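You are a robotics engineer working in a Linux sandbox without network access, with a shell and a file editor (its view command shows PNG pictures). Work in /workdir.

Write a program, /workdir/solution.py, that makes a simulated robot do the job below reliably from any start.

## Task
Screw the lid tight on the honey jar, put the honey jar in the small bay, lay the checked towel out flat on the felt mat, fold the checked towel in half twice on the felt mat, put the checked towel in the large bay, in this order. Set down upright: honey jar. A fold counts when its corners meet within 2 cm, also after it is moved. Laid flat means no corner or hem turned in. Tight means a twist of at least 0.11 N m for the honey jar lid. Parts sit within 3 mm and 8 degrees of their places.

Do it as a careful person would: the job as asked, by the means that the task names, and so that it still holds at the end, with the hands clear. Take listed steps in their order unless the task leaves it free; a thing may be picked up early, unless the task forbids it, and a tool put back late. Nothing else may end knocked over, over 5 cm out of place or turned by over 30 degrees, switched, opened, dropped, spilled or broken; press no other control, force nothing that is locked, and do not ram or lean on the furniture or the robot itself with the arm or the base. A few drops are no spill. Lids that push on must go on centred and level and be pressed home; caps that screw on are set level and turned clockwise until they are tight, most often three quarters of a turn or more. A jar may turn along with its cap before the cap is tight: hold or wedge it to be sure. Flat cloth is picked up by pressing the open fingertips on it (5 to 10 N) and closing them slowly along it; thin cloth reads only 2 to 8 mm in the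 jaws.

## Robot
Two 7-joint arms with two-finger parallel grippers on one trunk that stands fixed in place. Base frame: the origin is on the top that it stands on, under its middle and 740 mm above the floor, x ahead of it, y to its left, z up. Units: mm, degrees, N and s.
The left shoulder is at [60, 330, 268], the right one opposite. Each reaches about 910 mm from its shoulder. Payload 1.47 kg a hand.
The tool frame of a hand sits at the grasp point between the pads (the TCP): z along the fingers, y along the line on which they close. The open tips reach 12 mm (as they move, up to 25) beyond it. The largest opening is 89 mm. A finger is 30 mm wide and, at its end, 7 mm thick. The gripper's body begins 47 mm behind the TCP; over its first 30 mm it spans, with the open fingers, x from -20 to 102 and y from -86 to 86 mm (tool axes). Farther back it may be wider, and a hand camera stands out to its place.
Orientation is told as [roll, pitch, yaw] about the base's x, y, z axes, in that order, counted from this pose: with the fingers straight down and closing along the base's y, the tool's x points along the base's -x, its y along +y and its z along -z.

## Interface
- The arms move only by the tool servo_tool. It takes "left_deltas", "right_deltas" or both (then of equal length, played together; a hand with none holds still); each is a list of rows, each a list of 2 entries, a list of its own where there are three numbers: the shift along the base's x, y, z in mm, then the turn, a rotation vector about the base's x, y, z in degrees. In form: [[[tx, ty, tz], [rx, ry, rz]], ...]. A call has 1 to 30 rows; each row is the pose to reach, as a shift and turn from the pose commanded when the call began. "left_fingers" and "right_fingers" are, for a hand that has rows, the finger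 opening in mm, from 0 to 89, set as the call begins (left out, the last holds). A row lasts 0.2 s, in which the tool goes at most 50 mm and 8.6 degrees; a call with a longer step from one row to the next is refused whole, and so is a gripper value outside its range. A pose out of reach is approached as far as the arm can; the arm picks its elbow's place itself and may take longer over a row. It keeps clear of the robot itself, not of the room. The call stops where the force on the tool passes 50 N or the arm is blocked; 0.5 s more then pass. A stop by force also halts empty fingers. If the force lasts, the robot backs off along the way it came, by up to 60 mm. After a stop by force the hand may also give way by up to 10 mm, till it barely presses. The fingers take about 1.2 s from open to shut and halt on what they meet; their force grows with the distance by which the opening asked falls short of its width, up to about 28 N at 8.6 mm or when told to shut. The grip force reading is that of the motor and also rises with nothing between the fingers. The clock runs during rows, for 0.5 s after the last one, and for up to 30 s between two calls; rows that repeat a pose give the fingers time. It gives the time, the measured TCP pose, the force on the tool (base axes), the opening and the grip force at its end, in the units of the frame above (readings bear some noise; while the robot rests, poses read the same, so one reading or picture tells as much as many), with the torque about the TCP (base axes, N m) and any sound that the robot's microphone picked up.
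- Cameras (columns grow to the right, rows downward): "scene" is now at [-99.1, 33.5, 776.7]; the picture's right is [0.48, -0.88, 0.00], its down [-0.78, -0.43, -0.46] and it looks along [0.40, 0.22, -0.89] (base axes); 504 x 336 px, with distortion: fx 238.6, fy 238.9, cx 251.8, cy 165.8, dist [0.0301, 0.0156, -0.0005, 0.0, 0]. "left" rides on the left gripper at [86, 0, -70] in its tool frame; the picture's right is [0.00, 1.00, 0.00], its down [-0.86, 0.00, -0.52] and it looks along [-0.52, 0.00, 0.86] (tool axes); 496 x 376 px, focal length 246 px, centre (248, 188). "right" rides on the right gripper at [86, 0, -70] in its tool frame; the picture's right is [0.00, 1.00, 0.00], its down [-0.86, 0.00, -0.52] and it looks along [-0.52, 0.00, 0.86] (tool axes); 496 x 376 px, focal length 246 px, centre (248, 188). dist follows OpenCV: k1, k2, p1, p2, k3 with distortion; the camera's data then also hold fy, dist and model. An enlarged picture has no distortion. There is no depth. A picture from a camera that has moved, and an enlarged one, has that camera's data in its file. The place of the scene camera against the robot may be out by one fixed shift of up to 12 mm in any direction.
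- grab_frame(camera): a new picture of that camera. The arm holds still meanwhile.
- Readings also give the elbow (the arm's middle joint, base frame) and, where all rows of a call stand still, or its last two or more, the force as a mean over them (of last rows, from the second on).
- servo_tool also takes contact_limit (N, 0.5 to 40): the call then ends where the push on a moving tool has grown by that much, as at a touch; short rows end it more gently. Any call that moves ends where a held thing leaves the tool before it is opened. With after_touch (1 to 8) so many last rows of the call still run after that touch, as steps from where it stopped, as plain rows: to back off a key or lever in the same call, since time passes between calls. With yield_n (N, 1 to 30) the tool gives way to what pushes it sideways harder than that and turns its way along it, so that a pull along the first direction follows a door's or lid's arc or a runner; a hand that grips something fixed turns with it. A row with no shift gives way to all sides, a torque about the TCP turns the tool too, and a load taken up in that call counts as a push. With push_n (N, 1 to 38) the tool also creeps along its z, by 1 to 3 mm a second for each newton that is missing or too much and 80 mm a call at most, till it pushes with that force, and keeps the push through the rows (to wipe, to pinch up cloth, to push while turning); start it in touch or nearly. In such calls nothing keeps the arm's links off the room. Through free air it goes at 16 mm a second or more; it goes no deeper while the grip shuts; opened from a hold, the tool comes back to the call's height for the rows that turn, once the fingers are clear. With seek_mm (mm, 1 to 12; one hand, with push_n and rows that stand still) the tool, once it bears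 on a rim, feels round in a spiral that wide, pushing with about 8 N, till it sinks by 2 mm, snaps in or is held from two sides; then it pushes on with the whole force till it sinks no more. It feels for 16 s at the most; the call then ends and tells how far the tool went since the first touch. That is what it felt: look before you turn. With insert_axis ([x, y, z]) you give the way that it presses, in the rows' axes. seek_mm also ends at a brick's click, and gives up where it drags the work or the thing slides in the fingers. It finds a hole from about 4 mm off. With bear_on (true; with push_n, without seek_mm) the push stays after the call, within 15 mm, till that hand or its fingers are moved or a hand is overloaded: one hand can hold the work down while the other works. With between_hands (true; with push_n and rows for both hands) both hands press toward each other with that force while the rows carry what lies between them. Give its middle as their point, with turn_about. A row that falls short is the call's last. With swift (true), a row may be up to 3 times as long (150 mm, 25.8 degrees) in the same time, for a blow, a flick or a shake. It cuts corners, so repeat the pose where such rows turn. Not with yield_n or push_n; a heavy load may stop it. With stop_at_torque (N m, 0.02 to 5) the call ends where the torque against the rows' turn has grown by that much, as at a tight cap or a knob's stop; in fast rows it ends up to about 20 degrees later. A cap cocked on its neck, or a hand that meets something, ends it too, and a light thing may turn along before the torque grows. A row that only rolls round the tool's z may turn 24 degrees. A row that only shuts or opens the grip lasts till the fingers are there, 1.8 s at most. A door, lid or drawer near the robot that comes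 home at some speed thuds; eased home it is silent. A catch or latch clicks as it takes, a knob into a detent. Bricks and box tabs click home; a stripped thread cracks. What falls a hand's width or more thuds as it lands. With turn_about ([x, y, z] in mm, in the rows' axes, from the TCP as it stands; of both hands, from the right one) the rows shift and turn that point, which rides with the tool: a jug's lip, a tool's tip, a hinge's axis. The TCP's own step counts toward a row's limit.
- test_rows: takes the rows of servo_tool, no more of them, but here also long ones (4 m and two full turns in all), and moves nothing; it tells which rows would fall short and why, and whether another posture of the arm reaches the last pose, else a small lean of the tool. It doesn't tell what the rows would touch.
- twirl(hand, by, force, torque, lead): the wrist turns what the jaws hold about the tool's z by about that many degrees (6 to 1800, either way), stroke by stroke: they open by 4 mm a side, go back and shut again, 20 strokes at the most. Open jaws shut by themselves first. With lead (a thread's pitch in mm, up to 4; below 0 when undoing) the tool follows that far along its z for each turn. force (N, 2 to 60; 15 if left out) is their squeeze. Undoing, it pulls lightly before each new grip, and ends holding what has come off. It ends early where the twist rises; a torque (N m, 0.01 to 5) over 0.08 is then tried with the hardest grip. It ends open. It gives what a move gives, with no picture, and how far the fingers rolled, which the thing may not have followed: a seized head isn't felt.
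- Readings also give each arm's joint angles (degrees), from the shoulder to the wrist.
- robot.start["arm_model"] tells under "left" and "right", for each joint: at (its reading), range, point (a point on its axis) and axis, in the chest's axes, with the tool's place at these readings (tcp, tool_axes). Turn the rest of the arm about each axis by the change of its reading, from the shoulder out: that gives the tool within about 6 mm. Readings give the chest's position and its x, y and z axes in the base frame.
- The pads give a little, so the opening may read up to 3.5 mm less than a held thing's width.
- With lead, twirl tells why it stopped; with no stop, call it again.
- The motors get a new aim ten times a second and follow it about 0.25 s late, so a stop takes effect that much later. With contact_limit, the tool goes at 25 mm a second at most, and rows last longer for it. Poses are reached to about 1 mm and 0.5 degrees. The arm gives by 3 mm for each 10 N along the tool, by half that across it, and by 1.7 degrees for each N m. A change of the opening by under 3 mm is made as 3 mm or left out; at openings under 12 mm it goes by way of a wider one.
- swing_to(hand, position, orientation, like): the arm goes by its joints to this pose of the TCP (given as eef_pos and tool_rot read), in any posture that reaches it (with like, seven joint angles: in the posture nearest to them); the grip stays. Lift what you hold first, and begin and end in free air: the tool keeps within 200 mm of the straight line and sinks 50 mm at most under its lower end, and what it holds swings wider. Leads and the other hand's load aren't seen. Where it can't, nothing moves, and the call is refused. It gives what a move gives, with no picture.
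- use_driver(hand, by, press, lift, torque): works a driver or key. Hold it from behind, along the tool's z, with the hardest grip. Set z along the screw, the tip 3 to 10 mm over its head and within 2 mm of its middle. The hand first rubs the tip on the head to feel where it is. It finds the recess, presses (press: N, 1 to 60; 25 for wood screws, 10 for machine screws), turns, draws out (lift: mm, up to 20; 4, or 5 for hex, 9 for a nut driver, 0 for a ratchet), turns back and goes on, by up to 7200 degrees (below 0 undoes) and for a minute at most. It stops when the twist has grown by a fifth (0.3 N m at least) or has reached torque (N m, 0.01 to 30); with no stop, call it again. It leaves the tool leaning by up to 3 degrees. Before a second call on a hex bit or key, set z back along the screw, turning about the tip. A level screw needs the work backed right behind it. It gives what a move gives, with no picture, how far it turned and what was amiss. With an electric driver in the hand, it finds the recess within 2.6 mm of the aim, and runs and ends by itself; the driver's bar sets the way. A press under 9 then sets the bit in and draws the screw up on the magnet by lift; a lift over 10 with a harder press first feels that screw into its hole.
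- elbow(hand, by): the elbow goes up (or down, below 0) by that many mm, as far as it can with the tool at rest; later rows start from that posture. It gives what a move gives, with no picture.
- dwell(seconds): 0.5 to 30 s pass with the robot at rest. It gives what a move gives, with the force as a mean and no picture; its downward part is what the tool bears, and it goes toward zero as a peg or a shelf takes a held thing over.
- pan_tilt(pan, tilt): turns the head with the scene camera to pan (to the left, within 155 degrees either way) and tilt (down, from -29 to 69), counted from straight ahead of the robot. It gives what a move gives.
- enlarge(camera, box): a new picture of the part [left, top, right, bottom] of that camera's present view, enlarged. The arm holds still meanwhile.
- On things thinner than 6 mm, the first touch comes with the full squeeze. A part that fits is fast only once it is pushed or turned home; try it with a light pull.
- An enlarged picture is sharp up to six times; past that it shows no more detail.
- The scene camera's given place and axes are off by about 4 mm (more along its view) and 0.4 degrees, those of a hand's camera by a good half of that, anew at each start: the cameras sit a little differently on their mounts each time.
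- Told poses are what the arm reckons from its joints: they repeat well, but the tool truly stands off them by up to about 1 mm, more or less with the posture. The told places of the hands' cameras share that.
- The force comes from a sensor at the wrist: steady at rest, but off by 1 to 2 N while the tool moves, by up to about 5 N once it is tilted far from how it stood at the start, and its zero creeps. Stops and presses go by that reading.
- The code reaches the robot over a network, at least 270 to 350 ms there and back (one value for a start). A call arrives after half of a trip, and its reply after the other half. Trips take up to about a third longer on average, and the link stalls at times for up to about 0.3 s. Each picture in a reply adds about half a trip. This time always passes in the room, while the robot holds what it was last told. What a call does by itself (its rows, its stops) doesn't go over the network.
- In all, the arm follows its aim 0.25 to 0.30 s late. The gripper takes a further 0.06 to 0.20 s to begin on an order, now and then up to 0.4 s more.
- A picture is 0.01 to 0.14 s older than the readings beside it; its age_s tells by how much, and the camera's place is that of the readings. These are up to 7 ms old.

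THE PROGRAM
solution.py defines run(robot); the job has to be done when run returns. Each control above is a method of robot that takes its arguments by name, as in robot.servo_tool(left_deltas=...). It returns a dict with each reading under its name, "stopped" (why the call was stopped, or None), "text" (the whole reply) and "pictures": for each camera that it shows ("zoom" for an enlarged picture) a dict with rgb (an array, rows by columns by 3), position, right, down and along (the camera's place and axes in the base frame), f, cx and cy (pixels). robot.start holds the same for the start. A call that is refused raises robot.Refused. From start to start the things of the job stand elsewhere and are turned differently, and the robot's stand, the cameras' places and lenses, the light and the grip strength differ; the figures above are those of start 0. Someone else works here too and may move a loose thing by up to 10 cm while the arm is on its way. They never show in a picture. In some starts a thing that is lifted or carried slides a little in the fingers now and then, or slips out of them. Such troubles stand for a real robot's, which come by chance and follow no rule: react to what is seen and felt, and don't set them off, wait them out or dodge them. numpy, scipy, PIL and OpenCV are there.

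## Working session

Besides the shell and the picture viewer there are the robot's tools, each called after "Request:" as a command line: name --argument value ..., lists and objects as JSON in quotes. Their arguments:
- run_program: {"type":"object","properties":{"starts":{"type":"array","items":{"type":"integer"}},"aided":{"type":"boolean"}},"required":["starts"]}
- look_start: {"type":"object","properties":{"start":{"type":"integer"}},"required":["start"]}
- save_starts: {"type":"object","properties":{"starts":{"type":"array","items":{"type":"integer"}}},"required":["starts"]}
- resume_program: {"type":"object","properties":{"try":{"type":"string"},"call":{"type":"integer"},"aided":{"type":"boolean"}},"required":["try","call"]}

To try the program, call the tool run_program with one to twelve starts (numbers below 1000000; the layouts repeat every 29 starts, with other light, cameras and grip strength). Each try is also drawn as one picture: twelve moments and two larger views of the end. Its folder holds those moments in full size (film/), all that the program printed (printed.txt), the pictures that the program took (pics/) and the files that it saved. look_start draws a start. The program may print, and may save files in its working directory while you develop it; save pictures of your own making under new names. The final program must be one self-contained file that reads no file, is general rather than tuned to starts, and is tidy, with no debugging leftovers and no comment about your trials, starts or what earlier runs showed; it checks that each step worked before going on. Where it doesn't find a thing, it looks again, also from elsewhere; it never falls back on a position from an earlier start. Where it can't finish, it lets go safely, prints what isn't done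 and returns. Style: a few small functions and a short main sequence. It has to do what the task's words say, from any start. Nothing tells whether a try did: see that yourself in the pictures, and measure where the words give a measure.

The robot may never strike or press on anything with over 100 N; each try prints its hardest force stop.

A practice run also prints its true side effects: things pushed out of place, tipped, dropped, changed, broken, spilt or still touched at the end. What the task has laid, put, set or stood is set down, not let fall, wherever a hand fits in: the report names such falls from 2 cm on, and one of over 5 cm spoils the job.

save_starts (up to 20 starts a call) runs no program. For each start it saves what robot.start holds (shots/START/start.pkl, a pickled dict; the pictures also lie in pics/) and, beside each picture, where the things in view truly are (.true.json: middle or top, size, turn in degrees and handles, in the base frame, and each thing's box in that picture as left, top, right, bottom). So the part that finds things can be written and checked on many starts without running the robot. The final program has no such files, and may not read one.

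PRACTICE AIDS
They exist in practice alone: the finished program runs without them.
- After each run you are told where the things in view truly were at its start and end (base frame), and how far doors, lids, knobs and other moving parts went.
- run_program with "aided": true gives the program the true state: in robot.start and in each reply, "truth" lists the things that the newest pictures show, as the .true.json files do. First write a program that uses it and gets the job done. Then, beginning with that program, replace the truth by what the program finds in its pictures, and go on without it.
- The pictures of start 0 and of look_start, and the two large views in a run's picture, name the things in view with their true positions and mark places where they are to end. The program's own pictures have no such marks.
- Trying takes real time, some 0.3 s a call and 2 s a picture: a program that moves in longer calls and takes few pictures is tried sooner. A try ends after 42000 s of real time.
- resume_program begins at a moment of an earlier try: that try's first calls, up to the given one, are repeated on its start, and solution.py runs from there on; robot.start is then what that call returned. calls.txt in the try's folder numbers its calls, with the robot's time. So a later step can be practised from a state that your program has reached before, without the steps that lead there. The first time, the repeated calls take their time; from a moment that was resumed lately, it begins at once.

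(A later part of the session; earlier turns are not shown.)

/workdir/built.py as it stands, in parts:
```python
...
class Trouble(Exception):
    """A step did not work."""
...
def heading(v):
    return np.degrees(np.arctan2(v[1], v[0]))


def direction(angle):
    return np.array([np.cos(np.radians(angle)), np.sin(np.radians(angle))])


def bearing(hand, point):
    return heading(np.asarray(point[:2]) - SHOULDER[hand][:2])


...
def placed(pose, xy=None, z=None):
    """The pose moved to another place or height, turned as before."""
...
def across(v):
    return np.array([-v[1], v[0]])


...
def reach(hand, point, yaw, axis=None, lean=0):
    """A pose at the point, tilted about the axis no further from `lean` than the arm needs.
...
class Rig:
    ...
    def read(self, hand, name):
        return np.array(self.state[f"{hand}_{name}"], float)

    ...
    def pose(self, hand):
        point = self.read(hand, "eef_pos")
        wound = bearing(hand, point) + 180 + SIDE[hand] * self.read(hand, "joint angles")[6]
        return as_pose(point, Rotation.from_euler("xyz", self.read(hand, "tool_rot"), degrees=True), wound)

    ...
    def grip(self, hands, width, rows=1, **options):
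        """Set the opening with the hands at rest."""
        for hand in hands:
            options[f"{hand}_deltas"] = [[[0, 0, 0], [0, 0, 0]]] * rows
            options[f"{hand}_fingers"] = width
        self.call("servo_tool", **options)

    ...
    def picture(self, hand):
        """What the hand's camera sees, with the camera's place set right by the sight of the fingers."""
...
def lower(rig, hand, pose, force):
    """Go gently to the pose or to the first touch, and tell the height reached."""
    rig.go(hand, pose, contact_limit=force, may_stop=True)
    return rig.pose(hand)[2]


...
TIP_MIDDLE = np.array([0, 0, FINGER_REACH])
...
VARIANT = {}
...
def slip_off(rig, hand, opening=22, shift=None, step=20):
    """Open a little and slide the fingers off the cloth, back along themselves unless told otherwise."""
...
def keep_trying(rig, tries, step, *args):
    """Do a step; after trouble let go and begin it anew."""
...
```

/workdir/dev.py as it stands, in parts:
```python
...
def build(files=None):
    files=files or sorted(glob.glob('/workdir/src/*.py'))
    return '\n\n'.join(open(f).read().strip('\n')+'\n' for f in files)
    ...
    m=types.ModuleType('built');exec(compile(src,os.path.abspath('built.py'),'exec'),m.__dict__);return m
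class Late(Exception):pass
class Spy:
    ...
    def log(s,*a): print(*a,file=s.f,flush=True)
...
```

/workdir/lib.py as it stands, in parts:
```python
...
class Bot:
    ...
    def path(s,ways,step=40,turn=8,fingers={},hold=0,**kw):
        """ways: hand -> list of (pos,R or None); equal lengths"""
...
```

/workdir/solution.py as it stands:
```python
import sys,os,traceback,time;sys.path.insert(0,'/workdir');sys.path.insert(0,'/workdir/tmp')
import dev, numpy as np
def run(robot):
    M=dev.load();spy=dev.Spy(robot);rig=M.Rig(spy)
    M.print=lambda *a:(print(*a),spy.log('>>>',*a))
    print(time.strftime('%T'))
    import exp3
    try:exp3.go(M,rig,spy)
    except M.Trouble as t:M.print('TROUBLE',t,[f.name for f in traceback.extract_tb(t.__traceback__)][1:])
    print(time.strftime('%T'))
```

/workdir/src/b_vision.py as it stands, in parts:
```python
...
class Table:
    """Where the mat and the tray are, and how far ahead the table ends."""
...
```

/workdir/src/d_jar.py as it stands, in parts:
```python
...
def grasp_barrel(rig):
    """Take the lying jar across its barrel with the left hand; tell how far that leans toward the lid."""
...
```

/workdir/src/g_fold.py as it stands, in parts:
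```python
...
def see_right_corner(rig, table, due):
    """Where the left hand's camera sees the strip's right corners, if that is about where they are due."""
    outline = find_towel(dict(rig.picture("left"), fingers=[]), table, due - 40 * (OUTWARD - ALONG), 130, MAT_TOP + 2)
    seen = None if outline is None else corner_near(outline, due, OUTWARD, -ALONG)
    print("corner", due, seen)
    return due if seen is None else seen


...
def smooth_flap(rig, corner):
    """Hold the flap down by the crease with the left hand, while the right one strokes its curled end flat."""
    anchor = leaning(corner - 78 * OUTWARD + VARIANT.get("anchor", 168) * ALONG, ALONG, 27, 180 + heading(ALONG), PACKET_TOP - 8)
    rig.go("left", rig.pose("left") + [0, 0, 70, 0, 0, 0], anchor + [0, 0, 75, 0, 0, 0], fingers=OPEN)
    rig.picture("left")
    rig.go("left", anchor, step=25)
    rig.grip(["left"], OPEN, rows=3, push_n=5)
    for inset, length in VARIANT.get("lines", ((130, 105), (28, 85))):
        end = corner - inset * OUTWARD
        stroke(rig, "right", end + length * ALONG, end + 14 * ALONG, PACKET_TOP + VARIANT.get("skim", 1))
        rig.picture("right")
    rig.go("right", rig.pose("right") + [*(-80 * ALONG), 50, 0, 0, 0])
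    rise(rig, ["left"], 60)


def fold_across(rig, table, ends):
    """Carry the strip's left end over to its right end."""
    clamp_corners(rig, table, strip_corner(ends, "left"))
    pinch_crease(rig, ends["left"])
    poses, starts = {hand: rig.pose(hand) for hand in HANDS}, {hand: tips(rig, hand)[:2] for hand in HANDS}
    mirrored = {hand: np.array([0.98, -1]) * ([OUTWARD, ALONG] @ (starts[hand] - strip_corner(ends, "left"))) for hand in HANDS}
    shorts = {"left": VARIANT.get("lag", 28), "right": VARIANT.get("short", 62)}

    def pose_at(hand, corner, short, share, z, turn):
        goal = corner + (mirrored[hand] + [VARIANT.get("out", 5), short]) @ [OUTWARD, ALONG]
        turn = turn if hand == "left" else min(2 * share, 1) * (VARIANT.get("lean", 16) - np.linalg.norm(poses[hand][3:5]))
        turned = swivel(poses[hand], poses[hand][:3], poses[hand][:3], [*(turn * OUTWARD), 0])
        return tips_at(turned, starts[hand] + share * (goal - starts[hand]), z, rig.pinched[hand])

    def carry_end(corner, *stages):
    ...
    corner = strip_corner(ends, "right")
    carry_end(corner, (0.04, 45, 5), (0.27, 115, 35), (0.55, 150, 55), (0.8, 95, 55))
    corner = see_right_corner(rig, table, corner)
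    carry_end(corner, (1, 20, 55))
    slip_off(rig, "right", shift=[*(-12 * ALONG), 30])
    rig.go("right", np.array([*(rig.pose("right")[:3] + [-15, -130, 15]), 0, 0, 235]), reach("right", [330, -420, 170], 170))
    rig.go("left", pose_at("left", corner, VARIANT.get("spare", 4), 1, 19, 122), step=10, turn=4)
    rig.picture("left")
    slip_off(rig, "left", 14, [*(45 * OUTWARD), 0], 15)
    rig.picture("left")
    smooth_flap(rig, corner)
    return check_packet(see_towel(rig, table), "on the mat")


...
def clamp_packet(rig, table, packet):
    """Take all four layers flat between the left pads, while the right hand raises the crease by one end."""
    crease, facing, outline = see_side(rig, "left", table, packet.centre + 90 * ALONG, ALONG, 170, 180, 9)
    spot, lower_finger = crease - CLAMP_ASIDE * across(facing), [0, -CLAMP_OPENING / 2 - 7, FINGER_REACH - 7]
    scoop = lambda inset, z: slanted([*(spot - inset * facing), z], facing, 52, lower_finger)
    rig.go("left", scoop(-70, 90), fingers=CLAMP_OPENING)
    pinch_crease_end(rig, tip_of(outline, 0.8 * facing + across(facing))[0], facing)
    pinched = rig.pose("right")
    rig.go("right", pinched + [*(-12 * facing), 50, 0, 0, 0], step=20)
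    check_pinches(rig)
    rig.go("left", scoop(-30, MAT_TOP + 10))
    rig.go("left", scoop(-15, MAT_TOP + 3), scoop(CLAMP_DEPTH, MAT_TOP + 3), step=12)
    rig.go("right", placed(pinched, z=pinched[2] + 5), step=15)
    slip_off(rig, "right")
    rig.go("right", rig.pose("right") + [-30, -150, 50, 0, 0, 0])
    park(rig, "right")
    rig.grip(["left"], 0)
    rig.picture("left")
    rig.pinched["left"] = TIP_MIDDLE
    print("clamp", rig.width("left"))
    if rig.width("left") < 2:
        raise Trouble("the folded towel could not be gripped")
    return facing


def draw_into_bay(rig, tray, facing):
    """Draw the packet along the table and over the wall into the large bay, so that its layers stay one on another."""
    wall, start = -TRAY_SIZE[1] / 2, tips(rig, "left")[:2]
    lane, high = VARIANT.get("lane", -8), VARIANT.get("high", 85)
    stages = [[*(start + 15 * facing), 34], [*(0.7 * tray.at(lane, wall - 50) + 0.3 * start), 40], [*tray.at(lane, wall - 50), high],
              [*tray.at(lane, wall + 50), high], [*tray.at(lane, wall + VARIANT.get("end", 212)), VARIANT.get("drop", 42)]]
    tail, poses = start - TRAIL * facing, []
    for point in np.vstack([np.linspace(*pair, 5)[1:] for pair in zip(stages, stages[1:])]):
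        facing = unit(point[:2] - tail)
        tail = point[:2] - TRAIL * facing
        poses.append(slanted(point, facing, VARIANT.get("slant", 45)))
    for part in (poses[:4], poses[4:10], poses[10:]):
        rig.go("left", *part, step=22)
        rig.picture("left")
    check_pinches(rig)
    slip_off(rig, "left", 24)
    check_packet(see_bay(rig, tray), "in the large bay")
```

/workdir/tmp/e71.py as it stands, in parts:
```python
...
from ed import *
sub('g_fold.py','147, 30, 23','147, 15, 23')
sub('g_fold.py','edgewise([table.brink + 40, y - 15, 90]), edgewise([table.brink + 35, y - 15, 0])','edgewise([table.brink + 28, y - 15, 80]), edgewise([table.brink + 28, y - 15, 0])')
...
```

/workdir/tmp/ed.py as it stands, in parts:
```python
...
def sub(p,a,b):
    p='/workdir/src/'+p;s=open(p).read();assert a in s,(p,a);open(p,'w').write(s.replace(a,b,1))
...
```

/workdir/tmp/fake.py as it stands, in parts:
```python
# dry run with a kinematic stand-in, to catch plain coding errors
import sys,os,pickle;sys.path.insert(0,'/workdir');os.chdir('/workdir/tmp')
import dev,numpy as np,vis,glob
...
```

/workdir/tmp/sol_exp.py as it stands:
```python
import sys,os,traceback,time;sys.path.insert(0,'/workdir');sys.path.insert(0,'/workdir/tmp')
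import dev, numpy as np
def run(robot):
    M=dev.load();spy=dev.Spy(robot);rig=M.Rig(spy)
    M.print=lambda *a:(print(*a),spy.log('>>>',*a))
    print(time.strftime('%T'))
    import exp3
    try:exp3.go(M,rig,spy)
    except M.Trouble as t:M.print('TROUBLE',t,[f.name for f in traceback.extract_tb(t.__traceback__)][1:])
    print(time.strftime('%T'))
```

```bash
cd /workdir && cp tmp/exp3.py tmp/exp3_fold.py && cat > tmp/exp3.py <<'E'
import numpy as np,json,os
def go(M,rig,spy):
    c=(315,160)
    box=lambda c,size:M.Box([np.array(c[:2])+np.array(size)/2*[a,b] for a in(1,-1) for b in(1,-1)])
    table=M.Table(box(c,M.MAT_SIZE),box(np.add(c,[10,425]),M.TRAY_SIZE))
    lean=M.grasp_barrel(rig)
    spot=np.array([440,-230]);ax=M.direction(M.bearing('left',spot)+20)
    end=M.reach('left',[*spot,35],180+M.heading(ax),M.across(ax),lean);M.print('end',end,lean)
    end=np.array([*spot,35,*(lean*M.across(M.direction(M.bearing('left',spot)+100))),280+M.bearing('left',spot)])
    rig.go('left',M.placed(rig.pose('left'),z=70),M.placed(end,z=70))
    M.lower(rig,'left',M.placed(end,z=18),2.5);rig.grip(['left'],80);rig.taken.clear();rig.go('left',M.placed(end,z=140))
    M.keep_trying(rig,3,M.stow_jar,table,np.array([350,-160.]))
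E
cp tmp/sol_exp.py solution.py
```

```text
(no output)
```

Request:
resume_program --try "071_start61" --call 78 --aided true

```text
start 61: the program ran to its end; ended at 349 s after 89 calls; force stops 0; side effects: none; picture: runs/078_start61/film.png
truly, at the start (base frame, mm): honey jar middle [442.0, -174.0, 31.0], turned -157.0 degrees; honey jar lid middle [188.0, -174.0, 6.0], turned -61.0 degrees; small bay top [477.0, 585.0, 6.0], turned 90.0 degrees; checked towel middle [339.0, 221.0, 26.0], its own corners [[237.0, 115.0, 5.0], [281.0, 251.0, 4.0], [437.0, 284.0, 4.0], [399.0, 149.0, 22.0]], 25% lying open; felt mat top [315.0, 160.0, 3.0], turned 90.0 degrees; large bay top [280.0, 585.0, 6.0], turned 90.0 degrees; gift tray middle [325.0, 585.0, 20.0], turned -90.0 degrees
truly, at the end (base frame, mm): honey jar middle [475.0, 583.0, 37.0], turned -52.0 degrees; honey jar lid middle [475.0, 583.0, 64.0], turned 146.0 degrees; small bay top [477.0, 585.0, 6.0], turned 90.0 degrees; checked towel middle [339.0, 221.0, 26.0], its own corners [[237.0, 115.0, 5.0], [281.0, 251.0, 4.0], [437.0, 284.0, 4.0], [399.0, 149.0, 22.0]], 25% lying open; felt mat top [315.0, 160.0, 3.0], turned 90.0 degrees; large bay top [280.0, 585.0, 6.0], turned 90.0 degrees; gift tray middle [325.0, 585.0, 20.0], turned -90.0 degrees
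10:46:44
end [ 440.  -230.    35.     2.3    3.2  144.2] 30.000000000000004
stow_jar: stopped in row 16 (left hand): the held thing left the tool; the commanded pose is now the measured one
10:49:50
```

```bash
cd /workdir && grep -E "^#|jar \[|>>>|! " runs/078_start61/log.txt | grep -vE "travel<look|grab_frame|look<" | cut -c1-110 | awk '/^#/{h=$0;next}{if(h)print substr(h,1,60);h="";print}' | head -70
```

```text
      * honey jar [303, -194, 25] yaw=132 tilt=90
#8 t=185.4 r=16 servo_tool grasp_barrel<run left_fingers=0
      * honey jar [302, -192, 25] yaw=132 tilt=90
>>> end [ 440.  -230.    35.     2.3    3.2  144.2] 30.000000000000004
#9 t=191.7 r=25 servo_tool run<<module> 
      * honey jar [444, -226, 59] yaw=-46 tilt=90
#10 t=194.3 r=29 servo_tool lower<run contact_limit=2.5
      * honey jar [445, -226, 25] yaw=-45 tilt=90
#11 t=196.0 r=31 servo_tool run<<module> left_fingers=80
      * honey jar [445, -227, 25] yaw=-46 tilt=90
#32 t=231.6 r=65 servo_tool grasp_barrel<stand_jar_up left_f
      * honey jar [446, -228, 25] yaw=-45 tilt=90
#33 t=235.7 r=71 servo_tool stand_jar_up<locate_lid 
      ! stopped in row 16 (left hand): the held thing left the tool; the commanded pose is now the measured on
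      * honey jar [411, -339, 26] yaw=-100 tilt=90
>>> stow_jar: stopped in row 16 (left hand): the held thing left the tool; the commanded pose is now the measu
#34 t=237.8 r=73 servo_tool open_up<let_go left_fingers=70
      * honey jar [407, -366, 25] yaw=-100 tilt=90
#56 t=278.1 r=109 servo_tool grasp_barrel<stand_jar_up left_
      * honey jar [407, -367, 25] yaw=-100 tilt=90
#57 t=281.5 r=114 servo_tool stand_jar_up<locate_lid 
      * honey jar [351, -165, 61] yaw=-150 tilt=89
#58 t=284.2 r=118 servo_tool lower<stand_jar_up contact_limi
      * honey jar [351, -165, 25] yaw=-150 tilt=90
#68 t=303.7 r=135 servo_tool grasp_barrel<stand_jar_up left_
      * honey jar [350, -166, 25] yaw=-150 tilt=90
#69 t=307.9 r=141 servo_tool stand_jar_up<locate_lid 
      * honey jar [357, -173, 76] yaw=-122 tilt=5
#70 t=310.8 r=145 servo_tool lower<stand_jar_up contact_limi
      * honey jar [357, -172, 32] yaw=-122 tilt=3
#71 t=312.6 r=147 servo_tool stand_jar_up<locate_lid left_fi
      * honey jar [356, -171, 31] yaw=-119 tilt=0
#80 t=332.0 r=165 servo_tool stow_jar<keep_trying 
      * honey jar [356, -170, 126] yaw=-119 tilt=0
#81 t=337.6 r=173 servo_tool stow_jar<keep_trying 
      * honey jar [475, 582, 119] yaw=-53 tilt=0
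#82 t=338.7 r=175 servo_tool stow_jar<keep_trying 
      * honey jar [475, 583, 77] yaw=-52 tilt=0
#83 t=340.7 r=177 servo_tool lower<stow_jar contact_limit=3
      * honey jar [475, 582, 48] yaw=-53 tilt=0
#84 t=341.9 r=179 servo_tool set_down<stow_jar 
      * honey jar [475, 583, 49] yaw=-52 tilt=1
#85 t=343.7 r=181 servo_tool lower<set_down contact_limit=2.
      * honey jar [475, 583, 37] yaw=-52 tilt=0
```

```bash
cd /workdir && cat tmp/f4.py; python3 - <<'E'
import sys;sys.path.insert(0,'/workdir/tmp')
from ed import *
sub('g_fold.py','VARIANT.get("short", 62)','VARIANT.get("short", 70)')
sub('g_fold.py','VARIANT.get("out", 5)','VARIANT.get("out", 1)')
sub('g_fold.py','((130, 105), (28, 85))','((130, 105),)')
sub('g_fold.py','VARIANT.get("end", 212)','VARIANT.get("end", 178)')
sub('g_fold.py','VARIANT.get("drop", 42)','VARIANT.get("drop", 36)')
sub('g_fold.py','VARIANT.get("lane", -8)','VARIANT.get("lane", -14)')
sub('g_fold.py','''    rig.picture("left")
    rig.go("left", anchor, step=25)''','''    rig.go("left", anchor, step=25)''')
sub('g_fold.py','''    rig.picture("left")
    slip_off(rig, "left", 14''','''    slip_off(rig, "left", 14''')
sub('g_fold.py','''    for part in (poses[:4], poses[4:10], poses[10:]):
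        rig.go("left", *part, step=22)
        rig.picture("left")
''','''    rig.go("left", *poses, step=22)
''')
sub('g_fold.py','''    rig.picture("left")
    rig.pinched["left"] = TIP_MIDDLE''','''    rig.pinched["left"] = TIP_MIDDLE''')
E
cat > tmp/mk.py <<'E'
import sys,re;sys.path.insert(0,'/workdir');import dev
V={"58":{},"59":{"follow":10},"60":{"lines":[[85,105]]},"62":{"lines":[[85,105]],"follow":10},"63":{"follow":10},
"65":{"lines":[[130,105],[28,16]]},"67":{"spare":12,"end":170},"74":{"drop":28},"78":{"follow":10,"lines":[[130,105],[28,16]],"end":170},
"80":{"lines":[[60,105]],"spare":12},"82":{"follow":10,"drop":28,"end":185},"83":{"skim":5,"lines":[[130,105],[28,85]]}}
d=open('/workdir/dev.py').read();spy=d[d.index('class Late'):]
hook='''

import sys, os, time, json
np.set_printoptions(precision=1,suppress=True,linewidth=200)
'''+spy+'''
plain_run, plain_check, plain_print = run, check_packet, print
def run(robot):
    global print, check_packet
    if "truth" not in robot.start:
        return plain_run(robot)
    spy = Spy(robot, limit=%d*60)
    print = lambda *a: (plain_print(*a) if str(a[0]).startswith(('TROUBLE','The job','Not done')) else None, spy.log('>>>',*a))
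    VARIANT.update(%r.get(os.getcwd().split('start')[-1], {})); VARIANT['slack']=32; print('VARIANT', VARIANT)
    def check_packet(outline, place):
        box = plain_check(outline, place)
        if 'bay' in place: raise Trouble('forced retry')
        return box
    try: plain_run(spy)
    except Late: print('TROUBLE late')
'''%(int(sys.argv[1]),V)
open('/workdir/solution.py','w').write(dev.build()+hook)
E
python3 tmp/mk.py 54 && python3 -c "import solution" && for m in 215,110 315,260; do MAT=$m python3 tmp/fake.py | tail -1; done
```

```text
import sys,glob,os,numpy as np,itertools;sys.path.insert(0,'/workdir/tmp')
from f3 import calls_of
run=sys.argv[1];only=sys.argv[2:]
spread=lambda C:max(np.linalg.norm((a-b)[:2]) for a,b in itertools.combinations(C,2))
for d in sorted(glob.glob(f'/workdir/runs/{run}_start*')):
    if only and d.split('start')[-1] not in only:continue
    calls=calls_of(d)
    print('==',d.split('start')[-1],[l for l in open(d+'/log.txt') if 'VARIANT' in l][0][12:].strip().replace("'",''),calls[-1]['h'].split()[1:3])
    for i in [k for k,c in enumerate(calls) if 'release<fold_lengthwise' in c['h']]:
        C0=calls[i]['C'];order=sorted(range(4),key=lambda k:(-(C0[k,1]>C0[:,1].mean()).astype(int),-C0[k,2]))
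        for j,c in enumerate(calls[i:],i):
            for n in c['notes']:
                if n.startswith(('hems','crease','packet','clamp','fold_and','stopped','! st')):
                    X=c['C'][order];print('  ',c['h'].split()[0],' '.join(n.split())[:62].ljust(50),str(X.tolist()).replace(' ',''),'S=%.0f'%spread(X) if n.startswith(('packet','clamp')) else '')
            if any(n.startswith('fold_and') for n in c['notes']):break
402.3000000000004 203
408.80000000000035 204
```

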